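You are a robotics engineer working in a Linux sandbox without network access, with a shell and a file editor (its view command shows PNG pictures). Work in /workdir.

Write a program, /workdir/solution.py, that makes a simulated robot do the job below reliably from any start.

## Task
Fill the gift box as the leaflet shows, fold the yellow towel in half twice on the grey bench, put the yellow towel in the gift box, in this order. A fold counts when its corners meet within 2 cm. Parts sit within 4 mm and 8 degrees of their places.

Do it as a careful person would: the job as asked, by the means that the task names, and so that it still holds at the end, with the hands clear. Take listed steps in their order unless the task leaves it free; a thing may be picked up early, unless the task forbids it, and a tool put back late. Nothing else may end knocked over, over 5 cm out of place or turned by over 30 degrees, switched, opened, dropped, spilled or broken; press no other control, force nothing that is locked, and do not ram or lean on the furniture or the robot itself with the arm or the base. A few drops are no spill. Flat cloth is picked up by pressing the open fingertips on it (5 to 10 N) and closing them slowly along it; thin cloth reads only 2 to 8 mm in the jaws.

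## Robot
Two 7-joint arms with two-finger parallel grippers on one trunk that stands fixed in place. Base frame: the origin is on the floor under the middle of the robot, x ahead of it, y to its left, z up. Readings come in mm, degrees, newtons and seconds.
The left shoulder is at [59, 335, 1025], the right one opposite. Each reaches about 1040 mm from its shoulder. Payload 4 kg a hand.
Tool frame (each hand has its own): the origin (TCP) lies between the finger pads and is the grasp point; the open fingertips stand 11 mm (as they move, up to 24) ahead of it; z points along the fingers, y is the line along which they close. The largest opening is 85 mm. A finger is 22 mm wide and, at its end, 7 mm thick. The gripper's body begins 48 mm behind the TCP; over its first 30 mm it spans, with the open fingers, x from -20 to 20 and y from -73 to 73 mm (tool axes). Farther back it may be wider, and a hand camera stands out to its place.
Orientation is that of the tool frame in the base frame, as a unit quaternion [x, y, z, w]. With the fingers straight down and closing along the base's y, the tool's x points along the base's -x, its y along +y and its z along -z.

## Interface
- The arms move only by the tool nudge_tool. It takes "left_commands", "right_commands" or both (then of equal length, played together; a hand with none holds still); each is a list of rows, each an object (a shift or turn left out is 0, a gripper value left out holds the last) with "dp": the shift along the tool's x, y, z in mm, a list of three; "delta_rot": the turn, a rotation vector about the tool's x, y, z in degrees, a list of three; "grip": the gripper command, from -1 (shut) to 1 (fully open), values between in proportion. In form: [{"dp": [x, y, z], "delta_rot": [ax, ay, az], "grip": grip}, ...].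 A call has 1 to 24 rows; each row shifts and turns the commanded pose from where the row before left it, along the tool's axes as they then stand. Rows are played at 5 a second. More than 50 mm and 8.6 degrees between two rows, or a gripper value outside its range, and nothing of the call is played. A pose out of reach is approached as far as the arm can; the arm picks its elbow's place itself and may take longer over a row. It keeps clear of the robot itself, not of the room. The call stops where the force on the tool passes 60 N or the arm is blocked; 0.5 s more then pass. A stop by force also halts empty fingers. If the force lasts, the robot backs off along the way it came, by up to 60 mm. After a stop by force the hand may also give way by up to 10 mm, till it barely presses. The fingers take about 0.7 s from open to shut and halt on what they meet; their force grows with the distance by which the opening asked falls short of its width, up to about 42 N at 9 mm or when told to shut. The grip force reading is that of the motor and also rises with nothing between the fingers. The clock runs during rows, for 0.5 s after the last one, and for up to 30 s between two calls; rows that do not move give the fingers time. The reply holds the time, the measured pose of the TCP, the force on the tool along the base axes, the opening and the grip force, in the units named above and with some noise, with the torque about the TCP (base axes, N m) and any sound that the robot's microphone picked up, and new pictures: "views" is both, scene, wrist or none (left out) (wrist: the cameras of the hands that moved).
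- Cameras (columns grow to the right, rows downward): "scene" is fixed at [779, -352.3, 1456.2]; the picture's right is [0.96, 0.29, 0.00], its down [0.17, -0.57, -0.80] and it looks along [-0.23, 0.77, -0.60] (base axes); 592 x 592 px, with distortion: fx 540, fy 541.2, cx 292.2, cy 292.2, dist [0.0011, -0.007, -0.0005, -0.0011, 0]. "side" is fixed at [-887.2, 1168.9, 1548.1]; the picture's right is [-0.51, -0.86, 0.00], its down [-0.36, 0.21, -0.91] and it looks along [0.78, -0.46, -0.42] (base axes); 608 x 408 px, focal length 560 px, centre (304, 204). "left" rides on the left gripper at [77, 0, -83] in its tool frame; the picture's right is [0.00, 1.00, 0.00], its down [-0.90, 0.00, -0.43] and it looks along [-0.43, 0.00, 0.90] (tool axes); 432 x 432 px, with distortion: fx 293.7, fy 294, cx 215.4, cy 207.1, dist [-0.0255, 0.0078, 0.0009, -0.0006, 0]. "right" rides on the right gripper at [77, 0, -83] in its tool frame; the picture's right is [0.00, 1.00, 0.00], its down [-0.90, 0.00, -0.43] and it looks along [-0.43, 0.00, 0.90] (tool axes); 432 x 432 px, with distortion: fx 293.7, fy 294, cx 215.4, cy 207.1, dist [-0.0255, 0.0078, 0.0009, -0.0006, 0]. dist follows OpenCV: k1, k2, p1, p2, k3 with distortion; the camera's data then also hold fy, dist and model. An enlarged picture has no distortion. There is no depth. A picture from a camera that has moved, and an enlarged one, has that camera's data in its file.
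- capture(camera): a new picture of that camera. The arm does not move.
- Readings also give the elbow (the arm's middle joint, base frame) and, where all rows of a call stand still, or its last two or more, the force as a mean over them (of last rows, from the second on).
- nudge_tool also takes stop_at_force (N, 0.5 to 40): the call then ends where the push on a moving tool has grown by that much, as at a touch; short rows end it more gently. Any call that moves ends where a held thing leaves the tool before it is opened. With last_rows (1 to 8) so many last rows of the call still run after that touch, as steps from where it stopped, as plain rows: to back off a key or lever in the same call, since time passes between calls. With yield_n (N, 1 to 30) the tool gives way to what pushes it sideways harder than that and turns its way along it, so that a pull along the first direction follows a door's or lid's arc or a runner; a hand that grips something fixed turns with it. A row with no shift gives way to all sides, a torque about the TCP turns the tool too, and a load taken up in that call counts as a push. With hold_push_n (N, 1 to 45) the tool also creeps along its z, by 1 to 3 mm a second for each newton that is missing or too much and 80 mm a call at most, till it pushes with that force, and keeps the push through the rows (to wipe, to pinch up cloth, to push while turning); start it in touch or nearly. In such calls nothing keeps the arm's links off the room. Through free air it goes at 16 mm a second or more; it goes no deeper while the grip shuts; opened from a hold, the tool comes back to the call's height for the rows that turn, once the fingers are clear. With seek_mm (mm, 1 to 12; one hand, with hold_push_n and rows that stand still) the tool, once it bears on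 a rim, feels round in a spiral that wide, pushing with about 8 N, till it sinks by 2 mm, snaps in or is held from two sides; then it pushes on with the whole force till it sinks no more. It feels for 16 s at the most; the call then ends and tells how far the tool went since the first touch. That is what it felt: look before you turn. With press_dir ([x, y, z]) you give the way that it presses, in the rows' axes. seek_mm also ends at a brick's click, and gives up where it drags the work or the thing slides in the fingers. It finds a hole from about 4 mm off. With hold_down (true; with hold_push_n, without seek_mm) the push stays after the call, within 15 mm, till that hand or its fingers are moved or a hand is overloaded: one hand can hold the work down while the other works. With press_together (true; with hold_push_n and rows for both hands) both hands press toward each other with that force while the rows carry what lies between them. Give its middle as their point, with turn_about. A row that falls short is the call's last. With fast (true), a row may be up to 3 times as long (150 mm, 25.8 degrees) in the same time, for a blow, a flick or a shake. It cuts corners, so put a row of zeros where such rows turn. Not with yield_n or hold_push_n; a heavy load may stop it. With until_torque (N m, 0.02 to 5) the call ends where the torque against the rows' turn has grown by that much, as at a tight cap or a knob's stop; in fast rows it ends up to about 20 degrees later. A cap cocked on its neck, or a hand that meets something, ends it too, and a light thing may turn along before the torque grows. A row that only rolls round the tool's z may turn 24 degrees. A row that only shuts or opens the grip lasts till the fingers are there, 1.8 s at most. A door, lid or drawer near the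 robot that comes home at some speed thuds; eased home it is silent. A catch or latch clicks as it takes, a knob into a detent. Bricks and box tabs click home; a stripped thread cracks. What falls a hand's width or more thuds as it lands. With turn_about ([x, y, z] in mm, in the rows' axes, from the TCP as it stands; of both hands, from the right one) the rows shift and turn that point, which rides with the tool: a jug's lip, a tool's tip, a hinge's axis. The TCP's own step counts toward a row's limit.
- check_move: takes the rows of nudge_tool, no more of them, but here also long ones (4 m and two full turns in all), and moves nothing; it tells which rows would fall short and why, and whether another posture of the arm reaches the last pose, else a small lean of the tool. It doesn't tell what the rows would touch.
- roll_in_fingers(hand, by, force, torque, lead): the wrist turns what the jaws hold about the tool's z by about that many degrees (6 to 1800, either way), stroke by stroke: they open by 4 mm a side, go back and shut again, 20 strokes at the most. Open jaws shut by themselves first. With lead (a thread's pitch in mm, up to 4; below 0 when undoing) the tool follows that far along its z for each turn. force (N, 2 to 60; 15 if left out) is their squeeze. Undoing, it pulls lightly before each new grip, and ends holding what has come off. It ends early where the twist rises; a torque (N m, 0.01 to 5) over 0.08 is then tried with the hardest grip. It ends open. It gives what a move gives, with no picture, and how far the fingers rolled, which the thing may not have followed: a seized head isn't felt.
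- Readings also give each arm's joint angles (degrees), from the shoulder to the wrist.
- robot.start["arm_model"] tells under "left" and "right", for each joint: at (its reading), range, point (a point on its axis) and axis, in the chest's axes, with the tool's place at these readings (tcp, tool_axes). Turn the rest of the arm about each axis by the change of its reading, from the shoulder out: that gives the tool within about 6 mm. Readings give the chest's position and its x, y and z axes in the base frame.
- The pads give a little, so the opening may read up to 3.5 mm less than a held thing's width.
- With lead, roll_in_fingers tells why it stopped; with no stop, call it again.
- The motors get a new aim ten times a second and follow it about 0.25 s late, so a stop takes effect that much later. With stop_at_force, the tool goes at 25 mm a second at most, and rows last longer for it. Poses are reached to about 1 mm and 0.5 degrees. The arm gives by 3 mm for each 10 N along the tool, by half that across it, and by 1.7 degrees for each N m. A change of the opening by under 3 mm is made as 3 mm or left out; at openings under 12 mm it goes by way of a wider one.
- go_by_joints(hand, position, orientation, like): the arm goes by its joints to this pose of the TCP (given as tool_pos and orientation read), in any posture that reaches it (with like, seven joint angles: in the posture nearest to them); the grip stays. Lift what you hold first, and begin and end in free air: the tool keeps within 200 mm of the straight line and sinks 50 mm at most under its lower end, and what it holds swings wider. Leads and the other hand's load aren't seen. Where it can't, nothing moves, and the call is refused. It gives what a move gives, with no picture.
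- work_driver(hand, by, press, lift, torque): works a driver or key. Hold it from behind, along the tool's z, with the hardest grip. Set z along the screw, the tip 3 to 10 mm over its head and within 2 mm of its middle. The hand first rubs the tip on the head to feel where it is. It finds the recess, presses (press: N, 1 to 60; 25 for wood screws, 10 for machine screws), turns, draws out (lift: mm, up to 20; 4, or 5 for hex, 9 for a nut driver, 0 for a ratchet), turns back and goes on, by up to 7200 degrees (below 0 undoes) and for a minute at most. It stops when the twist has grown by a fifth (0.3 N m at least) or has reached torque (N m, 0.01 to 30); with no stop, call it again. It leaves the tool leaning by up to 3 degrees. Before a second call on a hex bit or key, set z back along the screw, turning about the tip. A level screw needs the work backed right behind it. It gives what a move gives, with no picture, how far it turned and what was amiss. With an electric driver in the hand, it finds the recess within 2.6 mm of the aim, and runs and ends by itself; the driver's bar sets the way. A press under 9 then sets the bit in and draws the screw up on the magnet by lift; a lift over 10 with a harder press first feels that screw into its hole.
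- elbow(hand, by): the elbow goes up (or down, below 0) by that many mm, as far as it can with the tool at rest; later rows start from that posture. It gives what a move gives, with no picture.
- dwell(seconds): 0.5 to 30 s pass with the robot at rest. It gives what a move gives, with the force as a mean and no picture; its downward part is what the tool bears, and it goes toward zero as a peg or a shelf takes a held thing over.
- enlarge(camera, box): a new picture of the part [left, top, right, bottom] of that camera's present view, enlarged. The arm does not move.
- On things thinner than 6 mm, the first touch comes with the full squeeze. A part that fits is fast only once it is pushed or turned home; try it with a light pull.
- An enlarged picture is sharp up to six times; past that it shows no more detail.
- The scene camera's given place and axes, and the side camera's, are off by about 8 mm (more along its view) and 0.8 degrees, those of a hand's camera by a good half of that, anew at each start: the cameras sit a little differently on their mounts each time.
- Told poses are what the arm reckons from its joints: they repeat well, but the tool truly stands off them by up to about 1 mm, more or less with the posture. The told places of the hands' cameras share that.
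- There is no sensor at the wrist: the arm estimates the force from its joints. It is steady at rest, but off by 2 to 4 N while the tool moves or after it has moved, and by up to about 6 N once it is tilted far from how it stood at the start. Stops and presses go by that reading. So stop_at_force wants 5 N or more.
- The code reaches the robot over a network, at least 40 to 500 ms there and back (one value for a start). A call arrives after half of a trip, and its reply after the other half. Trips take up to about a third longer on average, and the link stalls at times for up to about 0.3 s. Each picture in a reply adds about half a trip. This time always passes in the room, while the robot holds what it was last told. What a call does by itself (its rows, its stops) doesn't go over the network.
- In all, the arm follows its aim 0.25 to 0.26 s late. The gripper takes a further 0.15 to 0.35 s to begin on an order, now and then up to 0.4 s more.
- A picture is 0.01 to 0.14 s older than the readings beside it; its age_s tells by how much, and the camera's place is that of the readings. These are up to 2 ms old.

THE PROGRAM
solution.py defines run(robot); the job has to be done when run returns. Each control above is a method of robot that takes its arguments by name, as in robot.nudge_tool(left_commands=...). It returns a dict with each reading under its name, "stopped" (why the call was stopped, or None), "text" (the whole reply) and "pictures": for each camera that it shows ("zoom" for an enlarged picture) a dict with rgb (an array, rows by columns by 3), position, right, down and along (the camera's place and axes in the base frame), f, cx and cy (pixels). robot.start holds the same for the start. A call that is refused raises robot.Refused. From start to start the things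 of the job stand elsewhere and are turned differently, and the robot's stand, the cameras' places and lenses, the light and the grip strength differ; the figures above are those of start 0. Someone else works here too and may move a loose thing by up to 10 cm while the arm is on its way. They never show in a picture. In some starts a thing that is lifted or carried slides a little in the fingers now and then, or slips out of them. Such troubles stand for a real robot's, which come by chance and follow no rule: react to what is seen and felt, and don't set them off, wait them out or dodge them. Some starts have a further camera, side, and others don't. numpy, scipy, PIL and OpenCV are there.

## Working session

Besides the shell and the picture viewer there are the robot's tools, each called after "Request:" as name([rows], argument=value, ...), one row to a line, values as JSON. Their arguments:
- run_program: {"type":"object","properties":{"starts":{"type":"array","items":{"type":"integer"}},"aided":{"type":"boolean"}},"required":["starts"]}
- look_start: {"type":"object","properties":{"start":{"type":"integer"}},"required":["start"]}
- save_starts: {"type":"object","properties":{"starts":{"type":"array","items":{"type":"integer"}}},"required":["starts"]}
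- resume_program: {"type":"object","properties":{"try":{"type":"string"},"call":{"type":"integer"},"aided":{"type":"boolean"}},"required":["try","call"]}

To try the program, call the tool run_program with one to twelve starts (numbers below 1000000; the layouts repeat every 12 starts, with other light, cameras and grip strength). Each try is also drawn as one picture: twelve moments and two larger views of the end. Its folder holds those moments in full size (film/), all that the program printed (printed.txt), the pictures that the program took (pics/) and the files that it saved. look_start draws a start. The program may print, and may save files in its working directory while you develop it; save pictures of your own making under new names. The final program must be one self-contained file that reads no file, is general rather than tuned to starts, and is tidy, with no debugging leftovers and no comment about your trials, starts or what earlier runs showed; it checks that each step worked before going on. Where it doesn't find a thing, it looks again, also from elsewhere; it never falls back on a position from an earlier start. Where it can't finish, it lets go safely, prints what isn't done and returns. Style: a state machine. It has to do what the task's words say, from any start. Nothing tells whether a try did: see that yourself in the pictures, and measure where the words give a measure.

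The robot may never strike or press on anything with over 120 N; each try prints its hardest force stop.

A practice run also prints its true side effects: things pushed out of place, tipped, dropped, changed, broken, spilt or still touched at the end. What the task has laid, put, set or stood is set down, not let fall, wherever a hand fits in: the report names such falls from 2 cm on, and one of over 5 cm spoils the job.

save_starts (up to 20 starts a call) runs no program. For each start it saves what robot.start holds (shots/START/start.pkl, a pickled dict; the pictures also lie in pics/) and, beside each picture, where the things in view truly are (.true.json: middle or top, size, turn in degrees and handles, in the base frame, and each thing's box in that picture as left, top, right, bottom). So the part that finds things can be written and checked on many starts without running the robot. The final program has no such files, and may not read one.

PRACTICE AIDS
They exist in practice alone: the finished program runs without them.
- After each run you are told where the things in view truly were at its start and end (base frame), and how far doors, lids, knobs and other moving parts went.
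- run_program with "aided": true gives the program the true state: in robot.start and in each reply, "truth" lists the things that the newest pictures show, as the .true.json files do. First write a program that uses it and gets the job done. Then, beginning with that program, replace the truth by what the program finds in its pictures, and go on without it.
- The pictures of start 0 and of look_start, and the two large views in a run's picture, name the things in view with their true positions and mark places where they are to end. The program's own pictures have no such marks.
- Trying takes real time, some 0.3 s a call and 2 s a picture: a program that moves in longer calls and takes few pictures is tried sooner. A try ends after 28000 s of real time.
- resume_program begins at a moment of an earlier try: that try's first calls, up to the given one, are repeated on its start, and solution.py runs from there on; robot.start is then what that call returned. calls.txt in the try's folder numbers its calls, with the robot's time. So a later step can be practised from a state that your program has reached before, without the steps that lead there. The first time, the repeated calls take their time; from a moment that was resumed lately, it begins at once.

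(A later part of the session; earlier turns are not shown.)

View /workdir/v/a.png

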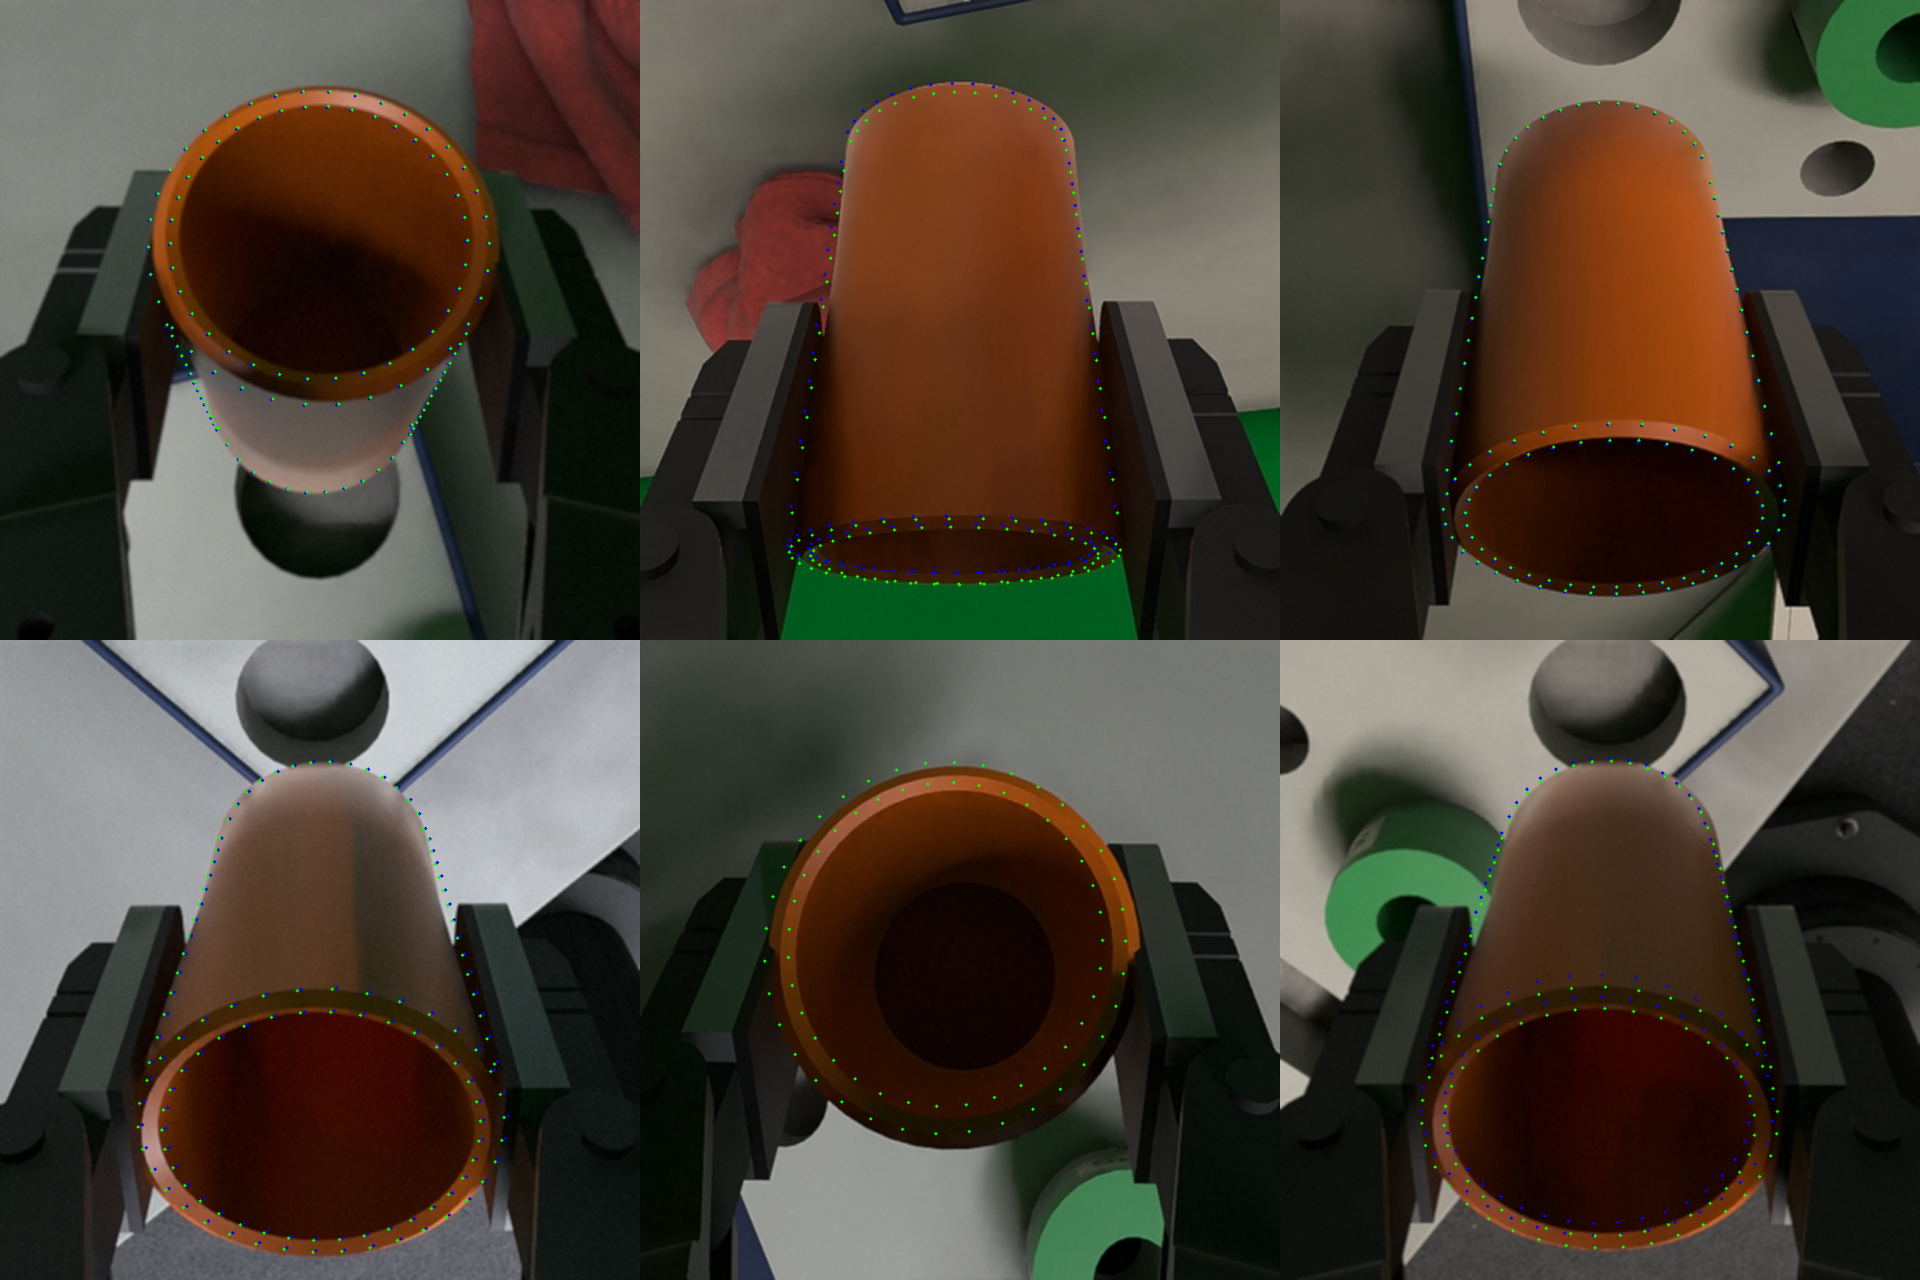

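```bash
cd /workdir/dev; cat m_geo.py m_rig.py
```

```text
import contextlib
import functools
import itertools
import math

import cv2
import numpy as np
from scipy import ndimage, optimize
from scipy.spatial.transform import Rotation

UP = np.array([0.0, 0.0, 1.0])


# ---------------------------------------------------------------- geometry

def norm(v):
    return float(np.linalg.norm(v))


def unit(v):
    v = np.asarray(v, float)
    return v / (np.linalg.norm(v, axis=-1, keepdims=True) + 1e-12)


def level(v):
    """The horizontal part of a vector."""
    return np.array([v[0], v[1], 0.0])


def at_height(p, z):
    return np.array([p[0], p[1], z], float)


def heading(deg):
    return np.array([math.cos(math.radians(deg)), math.sin(math.radians(deg)), 0.0])


def azimuth(v):
    return math.degrees(math.atan2(v[1], v[0]))


def wrap(deg):
    return (deg + 180.0) % 360.0 - 180.0


def from_rotvec(rad):
    return cv2.Rodrigues(np.asarray(rad, float))[0]


def to_rotvec(R):
    return Rotation.from_matrix(R).as_rotvec()


def turn(axis, deg):
    return from_rotvec(unit(axis) * math.radians(deg))


def angle_between(a, b):
    return math.degrees(math.acos(np.clip(unit(a) @ unit(b), -1, 1)))


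def turn_between(Ra, Rb):
    return math.degrees(math.acos(np.clip((np.trace(Ra.T @ Rb) - 1) / 2, -1, 1)))


def frame(z, x):
    """The axes (as columns) with this z and with x as near as can be to the given one."""
    z = unit(z)
    x = unit(np.asarray(x, float) - z * (z @ x))
    return np.column_stack([x, np.cross(z, x), z])


def tool_down(camera_side, lean=0.0, towards=None):
    """Fingers down, the camera on the side with this azimuth; the fingers then lean by `lean` degrees."""
    R = frame(-UP, heading(camera_side))
    return turn(np.cross(heading(camera_side if towards is None else towards), UP), lean) @ R


class Pose:
    """A rigid placement: a position in mm and axes as columns."""

    def __init__(self, p, R=None):
        self.p = np.array(p, float)
        self.R = np.eye(3) if R is None else np.array(R, float)

    def __mul__(self, other):
        return Pose(self.p + self.R @ other.p, self.R @ other.R)

    def inverse(self):
        return Pose(-self.R.T @ self.p, self.R.T)

    def apply(self, points):
        return np.asarray(points, float) @ self.R.T + self.p

    def local(self, points):
        return (np.asarray(points, float) - self.p) @ self.R

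    def shifted(self, d):
        return Pose(self.p + d, self.R)

    def backed(self, mm):
        return Pose(self.p - mm * self.R[:, 2], self.R)

    def nudged(self, x):
        """Shifted by x[:3] (mm) and turned about its own origin by x[3:] (rad), in the outer axes."""
        return Pose(self.p + x[:3], from_rotvec(x[3:6]) @ self.R)

    def towards(self, other, t):
        return Pose(self.p + t * (other.p - self.p), self.R @ from_rotvec(t * to_rotvec(self.R.T @ other.R)))


# ---------------------------------------------------------------- cameras

class View:
    """One picture, freed of its distortion, with its camera; an enlarged one knows the whole picture it is part of."""

    def __init__(self, picture, camera, base, mount, tool=None, whole=None, opening=85.0):
        self.camera, self.mount, self.whole, self.opening, self.cache = camera, mount, whole, opening, {}
        axes = np.column_stack([picture["right"], picture["down"], picture["along"]])
        self.told = base * Pose(picture["position"], Rotation.from_matrix(axes).as_matrix())
        self.tool = Pose(tool.p, self.told.R @ HAND_CAMERA.R.T) if tool else None
        if tool:
            self.told = self.tool * HAND_CAMERA
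        self.f = np.array([picture["f"], picture.get("fy", picture["f"])], float)
        self.c = np.array([picture["cx"], picture["cy"]], float)
        self.rgb = np.ascontiguousarray(picture["rgb"])
        self.size = np.array(self.rgb.shape[1::-1])
        if np.any(picture.get("dist", 0)):
            K = np.array([[self.f[0], 0, self.c[0]], [0, self.f[1], self.c[1]], [0, 0, 1]])
            maps = cv2.initUndistortRectifyMap(K, np.array(picture["dist"], float), None, K, self.rgb.shape[1::-1], cv2.CV_32FC1)
            self.rgb = cv2.remap(self.rgb, *maps, cv2.INTER_CUBIC, borderMode=cv2.BORDER_REPLICATE)

    @property
    def pose(self):
        return self.told * Pose(self.mount[:3], from_rotvec(self.mount[3:]))

    def project(self, points, pose=None):
        q = (pose or self.pose).local(points)
        return q[..., :2] / np.maximum(q[..., 2:], 1.0) * self.f + self.c

    def rays(self, pixels):
        n = (np.asarray(pixels, float) - self.c) / self.f
        return unit(np.concatenate([n, np.ones(n.shape[:-1] + (1,))], axis=-1) @ self.pose.R.T)

    def on_level(self, pixels, z):
        rays, eye = self.rays(pixels), self.pose.p
        return eye + rays * ((z - eye[2]) / np.minimum(rays[..., 2], -1e-3))[..., None]

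    def inside(self, pixels, margin=0.0):
        return ((pixels >= margin) & (pixels <= self.size - 1 - margin)).all(axis=-1)

    def pixels_per_mm(self, point):
        return self.f[0] / max(self.pose.local(point)[2], 1.0)


# ---------------------------------------------------------------- the robot

class Trouble(Exception):
    """A step did not work; the message says what was seen or felt."""


class Arm:
    def __init__(self, rig, name):
        self.rig, self.name = rig, name
        self.kin = Kinematics(rig.robot.start["arm_model"][name], rig.base * Pose(rig.readings["chest position"]))
        self.opening = 85.0

    def read(self, what):
        return np.array(self.rig.readings[f"{self.name}_{what}"], float)

    @property
    def pose(self):
        return self.rig.base * Pose(self.read("tool_pos"), Rotation.from_quat(self.read("orientation")).as_matrix())

    def misses(self, pose):
        return norm(self.pose.p - pose.p) > 22 or turn_between(self.pose.R, pose.R) > 6

    @property
    def joints(self):
        return self.read("joint angles")

    @property
    def width(self):
        return float(self.read("width"))

    @property
    def force(self):
        return self.rig.base.R @ self.read("force")


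class Rig:
    """The robot's controls in the bench's frame: x along its front edge, y away from the robot, z up from its top."""

    def __init__(self, robot, bench):
        self.robot, self.readings, self.base = robot, dict(robot.start), bench.inverse()
        self.left, self.right = Arm(self, "left"), Arm(self, "right")
        self.mounts = {name: np.zeros(6) for name in ("left", "right", "scene", "side")}
        self.lenses = {name: View(p, name, self.base, self.mounts[name]) for name, p in robot.start["pictures"].items()}

    def call(self, control, **arguments):
        reply = getattr(self.robot, control)(**arguments)
        self.readings.update(reply)
        return reply

    def rows(self, paths, speed, spin):
        """Rows that take each arm through its poses, all arms in step; also the pose after each row."""
        rows, poses = {arm: [] for arm in paths}, {arm: [arm.pose] for arm in paths}
        for goals in zip(*paths.values()):
            legs = {arm: (poses[arm][-1], goal) for arm, goal in zip(paths, goals)}
            count = max(max(norm(b.p - a.p) * 5 / speed, turn_between(a.R, b.R) * 5 / spin) for a, b in legs.values())
            count = max(1, math.ceil(count - 1e-6))
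            for arm, (a, b) in legs.items():
                for i in range(count):
                    poses[arm].append(a.towards(b, (i + 1) / count) if i + 1 < count else b)
                    step = poses[arm][-2].inverse() * poses[arm][-1]
                    rows[arm].append({"dp": step.p.tolist(), "delta_rot": np.degrees(to_rotvec(step.R)).tolist()})
        return rows, poses

    def move(self, paths, speed=240.0, spin=41.0, opening=None, **options):
        """Moves the arms along straight legs ({arm: [poses]}, mm/s, deg/s); returns why it stopped, or None."""
        rows, poses = self.rows(paths, speed, spin)
        if opening is not None:
            for arm in paths:
                rows[arm][0]["grip"], arm.opening = grip_command(opening), opening
        total = len(next(iter(rows.values())))
        size = math.ceil(total / math.ceil(total / 24))
        for i in range(0, total, size):
            reply = self.call("nudge_tool", **{f"{a.name}_commands": rows[a][i:i + size] for a in paths}, **options)
            due = {arm: poses[arm][min(i + size, total)] for arm in paths}
            if not reply["stopped"] and any(arm.misses(due[arm]) for arm in paths):
                self.call("dwell", seconds=1.0)
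            if reply["stopped"] or any(arm.misses(due[arm]) for arm in paths):
                return reply["stopped"] or "fell short"
        return None

    def go(self, paths, **options):
        """A move that has to come to its end."""
        why = self.move(paths, **options)
        if why:
            raise Trouble(f"a move was cut short ({why})")

    def reaches(self, arm, poses):
        """Whether the arm can follow these poses from where it is, by the robot's own check."""
        reply = self.robot.check_move(**{f"{arm.name}_commands": self.rows({arm: poses}, np.inf, np.inf)[0][arm]})
        note('REACHES', reply["text"][:200])  #D
        return "fall short" not in reply["text"]

    def swing(self, arm, pose, like):
        """Goes to a pose in free air by the joints; tells whether there was a way."""
        told = self.base.inverse() * pose
        try:
            why = self.call("go_by_joints", hand=arm.name, position=told.p.tolist(),
                            orientation=Rotation.from_matrix(told.R).as_quat().tolist(), like=[float(a) for a in like])["stopped"]
        except self.robot.Refused:
            return False
        if why:
            raise Trouble(f"the {arm.name} arm was stopped on its way ({why})")
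        return True

    def travel(self, arm, goal, then=(), opening=None):
        """Goes through free air to the goal, in a posture from which the poses after it can be followed."""
        kin, ahead = arm.kin, densely([goal, *then])
        best = kin.follow(ahead, arm.joints)
        if best is None:
            raise Trouble(f"the {arm.name} arm cannot reach the place")
        for way in ways_between(arm.pose, goal):
            run = kin.follow(densely([arm.pose, *way]) + ahead[1:], arm.joints, bound=True)
            if run and np.abs(run[1][-1] - best[1][-1]).max() < 60:
                if not self.move({arm: way}, opening=opening):
                    return
                break
        high = kin.follow(densely([aloft(goal), goal]) + ahead[1:], arm.joints)
        entry, posture = (aloft(goal), high[1][0]) if high else (goal, best[1][0])
        if arm.pose.p[2] < SAFE_HEIGHT - 5:
            self.move({arm: [aloft(arm.pose)]})
        if not self.swing(arm, entry, posture):
            for station in kin.stations(arm.joints, posture, SAFE_HEIGHT + 40):
                self.swing(arm, kin.tool(station), station)
            if not self.swing(arm, entry, posture):
                raise Trouble(f"the {arm.name} arm finds no way to the place")
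        self.go({arm: [goal]}, opening=opening)

    def grip(self, arms, *openings, **options):
        """Sets the fingers to each of the openings in turn."""
        rows = [{"grip": grip_command(mm)} for mm in openings]
        for arm in arms:
            arm.opening = openings[-1]
        return self.call("nudge_tool", **{f"{arm.name}_commands": rows for arm in arms}, **options)["stopped"]

    def view(self, picture, camera, whole=None):
        arm = getattr(self, camera, None)
        return View(picture, camera, self.base, self.mounts[camera], arm and arm.pose, whole, arm and arm.width)

    def look(self, camera, steady=False):
        """A new picture; with `steady` the arm first comes fully to rest."""
        if steady:
            self.call("dwell", seconds=0.5)
        self.lenses[camera] = self.view(self.call("capture", camera=camera)["pictures"][camera], camera)
        return self.lenses[camera]

    def look_at(self, camera, point, radius):
        """An enlarged picture of the ball with this centre and radius, within the camera's last picture."""
        whole = self.lenses[camera]
        side = float(np.clip(2 * radius * whole.pixels_per_mm(point), whole.size.min() / 6, whole.size.min()))
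        corner = np.clip(whole.project(point) - side / 2, 0, whole.size - side)
        picture = self.call("enlarge", camera=camera, box=[int(v) for v in (*corner, *(corner + side))])["pictures"]["zoom"]
        return self.view(picture, camera, whole)


BENCH = Pose(510 * heading(45) + 740 * UP, turn(UP, -45))
HAND_CAMERA = Pose([76.8, 0.0, -83.0], frame([-0.4305, 0.0, 0.9026], [0.0, 1.0, 0.0]))
SAFE_HEIGHT = 230.0


def aloft(pose):
    """The pose drawn back and up to where the arm may swing freely."""
    way = unit(UP - pose.R[:, 2])
    return pose.shifted(way * max(0.0, SAFE_HEIGHT - pose.p[2]) / way[2])


def ways_between(a, b):
    """Ways through free air: straight, if the hand stays high enough so, and aloft, rolling either way round."""
    rim = [[x, y * side, z] for x, y, z in ((0, 45, 24), (102, 18, -78), (82, 47, -166), (0, 73, -60), (-56, 21, -86)) for side in (-1, 1)]
    lows = [pose.apply(rim)[:, 2].min() for pose in densely([a, b])]
    if min(lows) > min(lows[0], lows[-1], 110) - 12:
        yield [b]
    high_a, high_b = aloft(a), aloft(b)
    swing = unit(np.cross(a.R[:, 2], b.R[:, 2])) * math.radians(angle_between(a.R[:, 2], b.R[:, 2]))
    roll = azimuth((from_rotvec(swing) @ a.R).T @ b.R[:, 0])
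    for roll in (roll, roll - math.copysign(360, roll)):
        yield [*(Pose(high_a.p + t * (high_b.p - high_a.p), from_rotvec(t * swing) @ a.R @ turn(UP, t * roll)) for t in np.linspace(0, 1, 5)), b]


def viewpoint(arm, target, side, tilt, distance):
    """The pose from which the hand's camera, on that side and tilted outward, has the target above the fingers."""
    about = np.cross(level(target - arm.kin.shoulder), UP)
    for lean in sorted(range(-70, 71, 2), key=abs):
        R = turn(about, lean) @ tool_down(side, -tilt)
        pose = Pose(target - R @ HAND_CAMERA.apply(distance * unit([0, -0.15, 1])), R)
        if 300 < arm.kin.span(pose) < 695:
            return pose
    raise Trouble(f"the {arm.name} arm cannot get a view of the place")


def densely(poses):
    """The path through the poses, in steps that the arm's postures can be followed along."""
    path = [poses[0]]
    for a, b in zip(poses, poses[1:]):
        count = math.ceil(max(norm(b.p - a.p) / 70, turn_between(a.R, b.R) / 18, 0.5))
        path += [a.towards(b, (i + 1) / count) for i in range(count)]
    return path


def grip_command(mm):
    return float(np.clip(mm / 42.5 - 1, -1, 1))
```

```bash
cd /workdir/dev; cat m_cloth.py
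```

```text
# ---------------------------------------------------------------- handling the towel

ALONG, AWAY = heading(0), heading(90)
PARKED = Pose([260.0, -230.0, 280.0], tool_down(100, 10))
# In the second fold the inner layers come out longer than the outer ones by this much. The first fold is
# laid askew, so that this excess is shared between the two ends of the hem.
INNER_EXCESS, SKEW = 23.0, 2.7
ONCE_FOLDED, TWICE_FOLDED = np.array([283.0, 208.0]), np.array([146.0, 209.0])
# The folded towel is gripped this far from its corners, with its hem standing out this far over the bench's edge.
HOLD, OVERHANG = 58.0, 32.0
# The fingertips' way with it as (y, z, pitch): up from the bench's edge, and down along the bay.
LIFTING = ((3, 18, 28), (15, 48, 45), (53, 98, 65), (113, 153, 80), (163, 218, 88), (163, 300, 88))
LAYING = ((92, 300, 88), (100, 180, 88), (72, 148, 85), (5, 95, 75), (-40, 56, 65), (-60, 32, 55))


def fingertip(R):
    """The lowest edge of the shut fingertips, in the tool's frame."""
    return np.array([np.clip(-63 * R[2, 0], -11, 11), 0.0, 24.0])


def touching(arm, touch, R, about=None, span=708.0):
    """The pose with the fingertips at `touch`, leaned from R about the axis no more than the arm's reach demands."""
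    about = np.cross(level(touch - arm.kin.shoulder), UP) if about is None else about
    for lean in sorted(range(-85, 86), key=abs):
        leaned = turn(about, lean) @ R
        pose = Pose(touch - leaned @ fingertip(leaned), leaned)
        if leaned[2, 2] < 0 and 258 < arm.kin.span(pose) < span:
            return pose
    raise Trouble(f"the {arm.name} hand cannot reach the towel")


def flat_tool(pitch, yaw, side):
    """Fingers that close on the faces of level cloth: pointing along y but for the yaw, then pitched down."""
    return turn(ALONG, -pitch) @ frame(heading(90 + yaw), heading(90 + yaw + 90 * side))


def upward(pose):
    """The way along the closing line from the lower finger to the upper one."""
    return pose.R[:, 1] * np.sign(pose.R[2, 1])


class Pinch:
    """Where and how a hand takes up cloth: the pose at the touch, the opening, and its drift per mm of closing."""

    def __init__(self, pose, opening, drift=np.zeros(3), clear=20.0):
        self.pose, self.opening, self.drift, self.clear = pose, opening, drift, clear

    @classmethod
    def at_corner(cls, arm, tip, camera_side, lean=0.0):
        R = tool_down(camera_side, lean)
        pose = touching(arm, at_height(tip.p + 16 * tip.inward, 0), R, R[:, 1], 712)
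        return cls(pose, 48.0, R[:, 1] * np.clip(1.41 * R[:, 1] @ tip.inward, -1, 1) * 0.42, 22.0 if tip.flaw < 1 else 45.0)

    @classmethod
    def across(cls, arm, edge, inward, R, about, bite=38.0, drift=0.0, clear=20.0):
        """One finger comes down beside the edge, the other one `bite` inside it."""
        pose = touching(arm, at_height(edge + inward * (bite - 12) / 2, 0), R, about, 718)
        return cls(pose, bite + 12, inward * drift, clear)


class Cloth:
    """Both hands' work on the towel, in the free lane between the board and the box."""

    def __init__(self, rig, box, board, obstacles):
        self.rig, self.left, self.right, self.obstacles = rig, rig.left, rig.right, obstacles
        rim = resample(box.apply(Solid(BOX).corners()[:4]), 5.0)
        board_edge, box_edge = board.apply(Board.pieces[0][0].corners())[:, 0].max(), rim[rim[:, 1] < 270, 0].min(initial=320)
        self.bounds = board_edge, box_edge
        self.lane = Pose([min(max(box_edge - 200, board_edge + 150, -10), box_edge - 165), 0.0, 0.0])
        self.missed = []
        note('LANE', self.lane.p[0], np.array(self.bounds))  #D

    def spot(self, x, y, z):
        return self.lane.apply([x, y, z])

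    def grasp(self, arm):
        return arm.pose.apply(fingertip(arm.pose.R))

    def apart(self):
        return norm(self.grasp(self.left) - self.grasp(self.right))

    def holding(self, *arms):
        if any(arm.width < 1.3 for arm in arms):
            raise Trouble("the towel slipped from the fingers")

    def stand_by(self):
        """The right hand waits before the bench with the front of the lane in its camera's view."""
        pose = Pose(self.spot(175, -60, 170), tool_down(135, 38))
        if self.right.misses(pose):
            self.rig.travel(self.right, pose, opening=50.0)

    def survey(self, x=0.0, z=4.0):
        self.rig.travel(self.left, Pose(self.spot(x, 110, 300), tool_down(90, 18)), opening=85.0)
        return outline(self.rig.look("left"), z)

    def make_room(self):
        self.rig.travel(self.left, Pose(self.spot(-280, 130, 280), tool_down(90, 10)))

    def has_room(self, pinch):
        return clearance(pinch.pose.shifted(4 * UP).apply(hand_points(pinch.opening)), self.obstacles, 2.0) > 1

    def pinch(self, pinches, push=7.0):
        """Presses the open fingertips on the cloth and closes them slowly along it."""
        rig = self.rig
        for arm, pinch in pinches.items():
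            rig.travel(arm, pinch.pose.shifted((pinch.clear + 55) * UP), [pinch.pose], opening=pinch.opening)
        rig.go({arm: [pinch.pose.shifted(pinch.clear * UP)] for arm, pinch in pinches.items()})
        rows = {}
        for arm, pinch in pinches.items():
            rig.move({arm: [pinch.pose.backed(finger_reach(pinch.opening) - 24).shifted(-3 * UP)]}, speed=25, stop_at_force=5)
            openings = [*np.linspace(pinch.opening, 12, 7), 0.0]
            rows[f"{arm.name}_commands"] = [
                {"grip": grip_command(b), "dp": (pinch.pose.R.T @ pinch.drift * (a - max(b, 6)) + [0, 0, 0.01]).tolist()}
                for a, b in zip(openings, openings[1:])] + [{}] * 3
        rig.call("nudge_tool", **rows, hold_push_n=push)
        for arm in pinches:
            arm.opening = 0.0
            note('PINCH', arm.name, 'w', arm.width, self.grasp(arm).round(), 'lean', angle_between(arm.pose.R[:, 2], -UP), near_corner(rig, self.grasp(arm)), self.has_room(pinches[arm]))  #D
        self.missed = [self.grasp(arm) for arm in pinches if arm.width < 1.3] and self.missed + [self.grasp(arm) for arm in pinches]
        self.holding(*pinches)

    def let_go(self, *arms):
        self.rig.grip(arms, 50.0)
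        self.rig.move({arm: [arm.pose.backed(45).shifted(15 * UP), arm.pose.backed(70).shifted(60 * UP)] for arm in arms})

    def two_hands(self, frame, left_x, right_x, way, speed=180.0, facing=40.0):
        """Both hands carry the towel through (y, z, left lean, right lean), their cameras turned inward by `facing`."""
        ahead, axis = azimuth(frame.R[:, 1]), frame.R[:, 0]
        left = [touching(self.left, frame.apply([left_x, y, z]), tool_down(ahead - facing, lean, ahead), axis) for y, z, lean, _ in way]
        right = [touching(self.right, frame.apply([right_x, y, z]), tool_down(ahead + facing, lean, ahead), axis, 712) for y, z, _, lean in way]
        self.rig.go({self.left: left, self.right: right}, speed=speed)
        self.holding(self.left, self.right)

    def set_down(self):
        """Lowers whatever the hands hold into the lane and lets go."""
        held = [arm for arm in (self.left, self.right) if arm.opening == 0 and arm.width > 1.3]
        for arm in (self.left, self.right):
            if arm not in held and arm.pose.p[2] < 140:
                self.let_go(arm)
        if self.right not in held:
            self.stand_by()
        if held:
            if self.left not in held:
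                self.make_room()
            ways = {}
            for arm in held:
                x = 0 if len(held) == 1 else 90 if arm is self.right else -90
                tip = self.grasp(arm)
                high = max(tip[2], 60) if self.bounds[0] < tip[0] < self.bounds[1] else 420
                ways[arm] = [arm.pose.shifted((high - tip[2]) * UP),
                             *(touching(arm, self.spot(x, y, z), tool_down(90)) for y, z in ((100, high), (190, 45)))]
            self.rig.move(ways, speed=150.0)
            self.let_go(*held)

    # Opening out

    def free_tips(self, ring):
        return [t for t in tips(ring) if -10 < t.p[1] < 335 and t.angle < 150 and self.bounds[0] + 5 < t.p[0] < self.bounds[1] - 20]

    def tell(self, found):  #D
        held = self.grasp(self.right)  #D
        note('TIPS', ' '.join(f'({t.p[0]:.0f},{t.p[1]:.0f} f{t.flaw:.1f} d{norm(t.p - held):.0f} {near_corner(self.rig, t.p)})' for t in found))  #D

    def pinch_left(self, tip, low=20.0, high=160.0, lean=0.0):
        return Pinch.at_corner(self.left, tip, np.clip(wrap(azimuth(tip.inward) - 90) + 90, low, high), lean)

    def pinch_right(self, tip):
        outward = azimuth(tip.p - self.right.kin.shoulder)
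        return Pinch.at_corner(self.right, tip, outward + np.clip(wrap(azimuth(tip.inward) - outward), -2, 18))

    def pinch_top(self, ring):
        R = tool_down(90)
        return Pinch(touching(self.left, at_height(ring.mean(axis=0), 0), R, R[:, 1]), 42.0, clear=55.0)

    def best_tip(self, ring):
        """The pinch for the tip of the heap that looks most like a corner; None if the hand gets at none."""
        found = sorted(self.free_tips(ring), key=lambda t: t.flaw + 6 * sum(norm(level(t.p - p)) < 40 for p in self.missed))
        self.tell(found)  #D
        return next(filter(self.has_room, map(self.pinch_left, found)), None)

    def one_hand(self, way, speed=200.0):
        """The left hand carries the towel along the lane through (y, z)."""
        self.rig.go({self.left: [touching(self.left, self.spot(-15, y, z), tool_down(60, 8, 90)) for y, z in way]}, speed=speed)
        self.holding(self.left)

    def wipe_end(self, short):
        """The left hand draws the hanging towel over the bench's edge, so that its lowest corner trails; returns that tip."""
        self.rig.go({self.left: [self.left.pose.shifted(130 * UP)]})
        self.one_hand([(130, 400), (60, 520)], 240.0)
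        self.one_hand([(-70, 520), (-70, 170), (150, 130) if short else (200, 170)], 200.0)
        for stage in [(200, 170), (255, 200), (335, 200), None][0 if short else 1:]:
            ring = outline(self.rig.look("right"), 4.0)
            if ring[:, 1].min() > 12 or stage is None:
                break
            self.one_hand([stage], 160.0)
        found = [t for t in self.free_tips(ring) if t.p[1] < min(ring[:, 1].min() + 30, 185)]
        self.tell(found)  #D
        if not found:
            raise Trouble("no end of the towel lies free")
        return min(found, key=lambda t: t.p[1] + 5 * min(t.flaw, 4))

    def stretch(self):
        """Lifts the towel in both hands and draws them apart until it pulls; returns how far apart they are."""
        self.rig.go({arm: [arm.pose.shifted(60 * UP)] for arm in (self.left, self.right) if arm.pose.p[2] < 150})
        width = max(self.apart(), 190.0)
        self.two_hands(self.lane, 140 - width, 140, [(110, 300, 0, 40), (60, 440, 5, 38)])
        if width < 450:
            away = self.left.pose.shifted((455 - width) * -ALONG)
            why = self.rig.move({self.left: [away]}, speed=24.0, stop_at_force=5)
            note('TAUT', width, self.apart(), why and why[:7], self.left.width, self.right.width, cs(self.rig))  #D
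            if why:
                self.rig.move({self.left: [self.left.pose.shifted(8 * ALONG)]})
        self.holding(self.left, self.right)
        return self.apart()

    def lay_wide(self, width):
        """Wipes the stretched towel over the bench's edge, lays its hanging corners in front and frees the left hand."""
        depth = np.interp(width, [300, 455], [330, 215])
        self.two_hands(self.lane, 160 - width, 160, [(-65, 400, 0, 25), (-65, depth - 70, 0, 15),
                                                     (170, depth - 80, 0, 40), (235, depth - 145, 0, 45)], 170.0)
        self.rig.go({self.left: [touching(self.left, self.spot(max(180 - width, -170), 265, 55), tool_down(60))]}, speed=150.0)
        self.let_go(self.left)

    def next_corner(self):
        """The corner that shares a short hem with the one in the right hand, if it lies free."""
        held = self.grasp(self.right)
        found = [t for t in self.free_tips(self.survey(-20)) if t.p[1] < held[1] - 50]
        self.tell(found)  #D
        found = [t for t in found if 170 < norm(t.p - held) < SHORT + 5 and t.p[0] < held[0] - 70 and t.flaw < 2.5]
        return min(found, key=lambda t: t.flaw, default=None)

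    def lay_aside(self):
        self.rig.go({self.right: [touching(self.right, self.spot(120, 230, 45), tool_down(120))]})
        self.let_go(self.right)

    def lay_flat(self, width):
        """Wipes the towel, held by a short hem, over the bench's edge and lays it down with the other hem in front."""
        half = width / 2
        self.two_hands(self.lane, -half, half, [(-60, 440, 15, 35), (-60, 290, 10, 25), (90, 255, 15, 35), (235, 215, 20, 55),
                                                (270, 155, 20, 62), (230, 135, 15, 55), (185, 85, 5, 45), (170, 35, 0, 42)], 150.0)
        self.let_go(self.left, self.right)

    def slide(self, hem, goal, inside, opening):
        """The left hand's fingertips press lightly on the towel, this far inside its hem, and take the hem to the goal."""
        arm = self.left
        pose = touching(arm, hem.apply([0, inside, 0]), hem.R @ tool_down(90))
        self.rig.travel(arm, pose.shifted(85 * UP), [pose], opening=opening)
        self.rig.go({arm: [pose.shifted(38 * UP)]})
        self.rig.move({arm: [pose.shifted(-10 * UP)]}, speed=25.0, stop_at_force=5)
        self.rig.move({arm: [goal * hem.inverse() * arm.pose]}, speed=80.0)
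        self.rig.move({arm: [arm.pose.shifted(70 * UP)]})

    def slide_forward(self, a, b):
        """The left hand's fingertips press on the towel and draw its hem, from a to b, to the front of the lane."""
        arm, middle = self.left, (a + b) / 2
        pose = touching(arm, at_height(middle + 35 * AWAY, 0), tool_down(90))
        self.rig.travel(arm, pose.shifted(60 * UP), [pose], opening=20.0)
        self.rig.go({arm: [pose.shifted(35 * UP)]})
        self.rig.move({arm: [pose.shifted(-3 * UP)]}, speed=25.0, stop_at_force=5)
        self.rig.move({arm: [arm.pose.shifted(self.spot(-middle[0], 24 - b[1], 0))]}, speed=50.0, hold_push_n=4)
        self.rig.move({arm: [arm.pose.shifted(70 * UP)]})

    # Folding

    def take_hem(self, a, b):
        """Takes the near hem by its ends a and b."""
        along = unit(level(b - a))
        inward = np.cross(UP, along)
        ahead = azimuth(inward)
        self.pinch({self.left: Pinch.across(self.left, a + 14 * along, inward, tool_down(ahead - 90, 2, ahead), inward),
                    self.right: Pinch.across(self.right, b - 14 * along, inward, tool_down(ahead + 90, 2, ahead), along)})
        note('TOOK', a, b, cs(self.rig))  #D
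        half = self.apart() / 2
        self.two_hands(self.lane, -half, half, [(50, 50, 0, 10), (50, 200, 0, 30)], 200.0, 90.0)
        return half

    def lay_half(self, half):
        """Wipes the hanging towel over the bench's edge and lays its lower half flat; returns the frame of its hem, or None."""
        self.two_hands(self.lane, -half, half, [(50, 330, 10, 35), (10, 400, 15, 35)], 200.0, 90.0)
        self.two_hands(self.lane, -half, half, [(-60, 400, 15, 25), (-60, 270, 10, 15), (90, 235, 10, 35), (255, 228, 5, 60)], 150.0, 90.0)
        self.two_hands(self.lane, -half, half, [(272, 180, -15, 62)], 100.0, 90.0)
        hem = self.lower_hem(Pose(self.spot(0, 40, 0)), 50.0)
        return hem if hem and abs(azimuth(hem.R[:, 0])) < 7 and hem.p[1] > 12 else None

    def corner_near(self, arm, spot, leeway):
        found = [t for t in tips(outline(self.rig.look(arm.name), 4.0)) if norm(level(t.p - spot)) < leeway and t.flaw < 3]
        note('CORNER', arm.name, [(t.p[:2].round(1).tolist(), round(float(t.flaw), 1), t.runs, near_corner(self.rig, t.p)) for t in found])  #D
        return min(found, key=lambda t: t.flaw, default=None)

    def lower_hem(self, expected, leeway, both=False):
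        """The frame at the middle of the hem that lies on the bench, from its corners as the hands' cameras see them."""
        ends = expected.apply([[-SHORT / 2, 0, 0], [SHORT / 2, 0, 0]])
        left = self.corner_near(self.left, ends[0], leeway)
        right = both and self.corner_near(self.right, ends[1], leeway)
        if right:
            ends = np.array([left.p if left else ends[0], right.p])
            return Pose(level(ends.mean(axis=0)), turn(UP, azimuth(ends[1] - ends[0])))
        if left:
            along = expected.R[:, 0] if both else left.squareness()
            return Pose(level(left.p + along * SHORT / 2), turn(UP, azimuth(along)))
        return None

    def fold_down(self, half, hem):
        """Lays the hem in the hands on the one on the bench, which it looks at again on the way."""
        for i, way in enumerate(([(190, 160, -15, 55), (160, 135, -10, 45), (120, 100, 0, 35)], [(75, 55, 0, 25)], [(45, 32, 0, 20)], [(27, 22, 0, 15)])):
            if i:
                hem = self.lower_hem(hem, 25.0, both=i > 1) or hem
            note('HEM', hem.apply([[-140, 0, 0], [140, 0, 0]])[:, :2], cs(self.rig))  #D
            self.two_hands(hem * Pose([0, LONG / 2, 0], turn(UP, -SKEW)) * Pose([0, 2 - LONG / 2, 0]), -half, half, way, 110.0, 90.0)
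        note('LOW', self.grasp(self.left).round(), self.grasp(self.right).round(), cs(self.rig))  #D
        self.slip_out([self.left, self.right], hem.R @ [0, -20, 12], 50.0)
        note('GAP1', gaps(self.rig, 1))  #D

    def slip_out(self, arms, shift, opening):
        """Opens the fingers while they move off the cloth's edge, and lifts them."""
        self.rig.move({arm: [arm.pose.shifted(shift * [0.4, 0.4, 0.25]), arm.pose.shifted(shift)] for arm in arms}, speed=40.0, opening=opening)
        self.rig.move({arm: [arm.pose.shifted(40 * UP), arm.pose.shifted(40 * UP).backed(55)] for arm in arms})

    def fold_again(self, ring):
        """Takes the right edge of the folded towel in both hands and lays it on the left one."""
        left, right, frame = self.left, self.right, Oblong(ring).frame
        near_left, near_right, far_right = (bounding_corner(ring, frame, ways) for ways in ((-1, -1), (1, -1), (1, 1)))
        way, side = unit(near_left - near_right), unit(far_right - near_right)
        middle, inward = (near_right + near_left - INNER_EXCESS / 2 * way) / 2, np.cross(UP, side)
        edges, shy = {left: far_right - 24 * side, right: near_right + 14 * side}, np.clip(-0.2 * (near_left[0] + 140), 0, 10)

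        def axes(tilt, lean):
            return turn(-inward, lean) @ tool_down(azimuth(side), tilt, azimuth(inward))

        def path(arm, turns, span):
            r = (middle - edges[arm]) @ way
            arc = [(45, 25), (80, 70), (r, r - 38), (r + 45, 72), (2 * r - 39, 36)]
            return [touching(arm, edges[arm] + d * way + z * UP, axes(*pair), inward, span) for (d, z), pair in zip(arc, turns)]

        note('EDGES', near_left, near_right, far_right, cs(self.rig))  #D
        self.pinch({left: Pinch.across(left, edges[left], inward, axes(7, 0), inward, drift=0.5),
                    right: Pinch.across(right, edges[right], inward, axes(7, 20), inward, drift=0.5)})
        note('TOOK', cs(self.rig))  #D
        self.rig.go({left: path(left, [(5, 0)] + [(0, 0)] * 4, 708),
                     right: path(right, [(5, 25), (0, 30), (5, 33), (10 + shy, 32), (15 + shy, 30)], 716)}, speed=100.0)
        self.holding(left, right)
        note('LOW', self.grasp(self.left).round(), self.grasp(self.right).round(), cs(self.rig))  #D
        self.slip_out([left, right], 45 * way + 5 * UP, 55.0)
        note('GAP2', gaps(self.rig, 2))  #D

    # Carrying

    def slide_to_edge(self, stack):
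        """Slides the folded towel until its open end stands out over the bench's edge, where fingers fit round it."""
        self.slide(stack.frame * Pose([stack.size[0] / 2, 0, 0]), Pose([min(self.bounds[1] - 97, 150), -OVERHANG, 0]), 85.0, 70.0)

    def ways_into(self, bay, x):
        """The hand's ways from the hem at x into the bay, best first: the frame it lays along, and its poses."""
        arm, ways = self.left, []
        for end, yaw, side in itertools.product((bay, bay * spun(180)), range(-20, 31, 10), (-1, 1)):
            places = [(Pose([x, 0, 0]), ALONG, step) for step in LIFTING]
            about = unit(np.cross(level(end.p - arm.kin.shoulder), UP)) + 2 * end.R[:, 0]
            places += [(end * Pose([HOLD - TWICE_FOLDED[0] / 2, 0, 0]), about, step) for step in LAYING]
            wished = [place.R @ flat_tool(pitch, yaw, side) for place, _, (_, _, pitch) in places]
            with contextlib.suppress(Trouble):
                poses = [touching(arm, place.apply([0, y, z]), R, about, 714) for (place, about, (y, z, _)), R in zip(places, wished)]
                run = arm.kin.follow(densely([poses[0].shifted([0, -45, -20]), *poses]), arm.joints)
                if run:
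                    ways.append((run[0] + 6 * max(turn_between(pose.R, R) for pose, R in zip(poses, wished)) + abs(yaw), end, poses))
        return [way[1:] for way in sorted(ways, key=lambda way: way[0])]

    def take_stack(self, stack, bay):
        """Grips all layers of the overhanging hem by their faces; returns the frame to lay along and the way there."""
        arm, rig = self.left, self.rig
        for end, (grip, *way) in self.ways_into(bay, stack.frame.apply([HOLD, 0, 0])[0])[:6]:
            wide = grip.shifted(4 * AWAY - 22 * upward(grip))
            rig.travel(arm, wide.shifted(-55 * AWAY), [wide], opening=85.0)
            if rig.reaches(arm, [wide, grip, *way]):
                rig.look('left'); rig.look_at('left', stack.frame.p + 12 * UP, 45)  #D
                rig.go({arm: [wide]}, speed=60.0)
                step = (grip.R.T @ (grip.p - wide.p) / 5).tolist()
                rig.call("nudge_tool", left_commands=[{"dp": step, "grip": grip_command(mm)} for mm in np.linspace(72, 20, 5)] + [{"grip": -1}])
                arm.opening = 0.0
                note('STACK', arm.width, gaps(rig, 2))  #D
                self.holding(arm)
                return end, way
        raise Trouble("the arm finds no way to carry the towel")

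    def lay_in(self, end, way):
        """Lets the folded towel hang from the fingers, and lays it along the bay with its closed end first."""
        arm, rig = self.left, self.rig
        for leg in (way[:len(LIFTING) - 1], way[len(LIFTING) - 1:len(LIFTING)], way[len(LIFTING):]):
            rig.go({arm: leg}, speed=120.0, spin=30.0)
            note('LEG', arm.width, self.grasp(arm).round(), gaps(rig, 2))  #D
            self.holding(arm)
        rig.look('scene'); rig.look_at('scene', end.p, 170)  #D
        rig.move({arm: [arm.pose.shifted(d * upward(arm.pose)) for d in (8, 14)]}, speed=40.0, opening=38.0)
        rig.move({arm: [arm.pose.shifted(end.R @ step) for step in ([0, -28, 10], [0, -45, 70])]}, speed=50.0)
        note('GAP3', gaps(rig, 2), end.local(corners(rig)).round() if corners(rig) is not None else '')  #D

    def inspect(self, arm, frame, ways=(-1, -1)):  #D
        for side, tilt in ((azimuth(frame.R @ [*ways, 0]), 25), (azimuth(frame.R[:, 1]), -25)):  #D
            try:  #D
                self.rig.travel(arm, viewpoint(arm, frame.p + 10 * UP, side, tilt, 250)); self.rig.look(arm.name); self.rig.look_at(arm.name, frame.p + 10 * UP, 55)  #D
                note('INSPECT', arm.name, frame.p, azimuth(frame.R[:, 0]), ways)  #D
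            except Trouble as e: note('NOINSPECT', e)  #D
```

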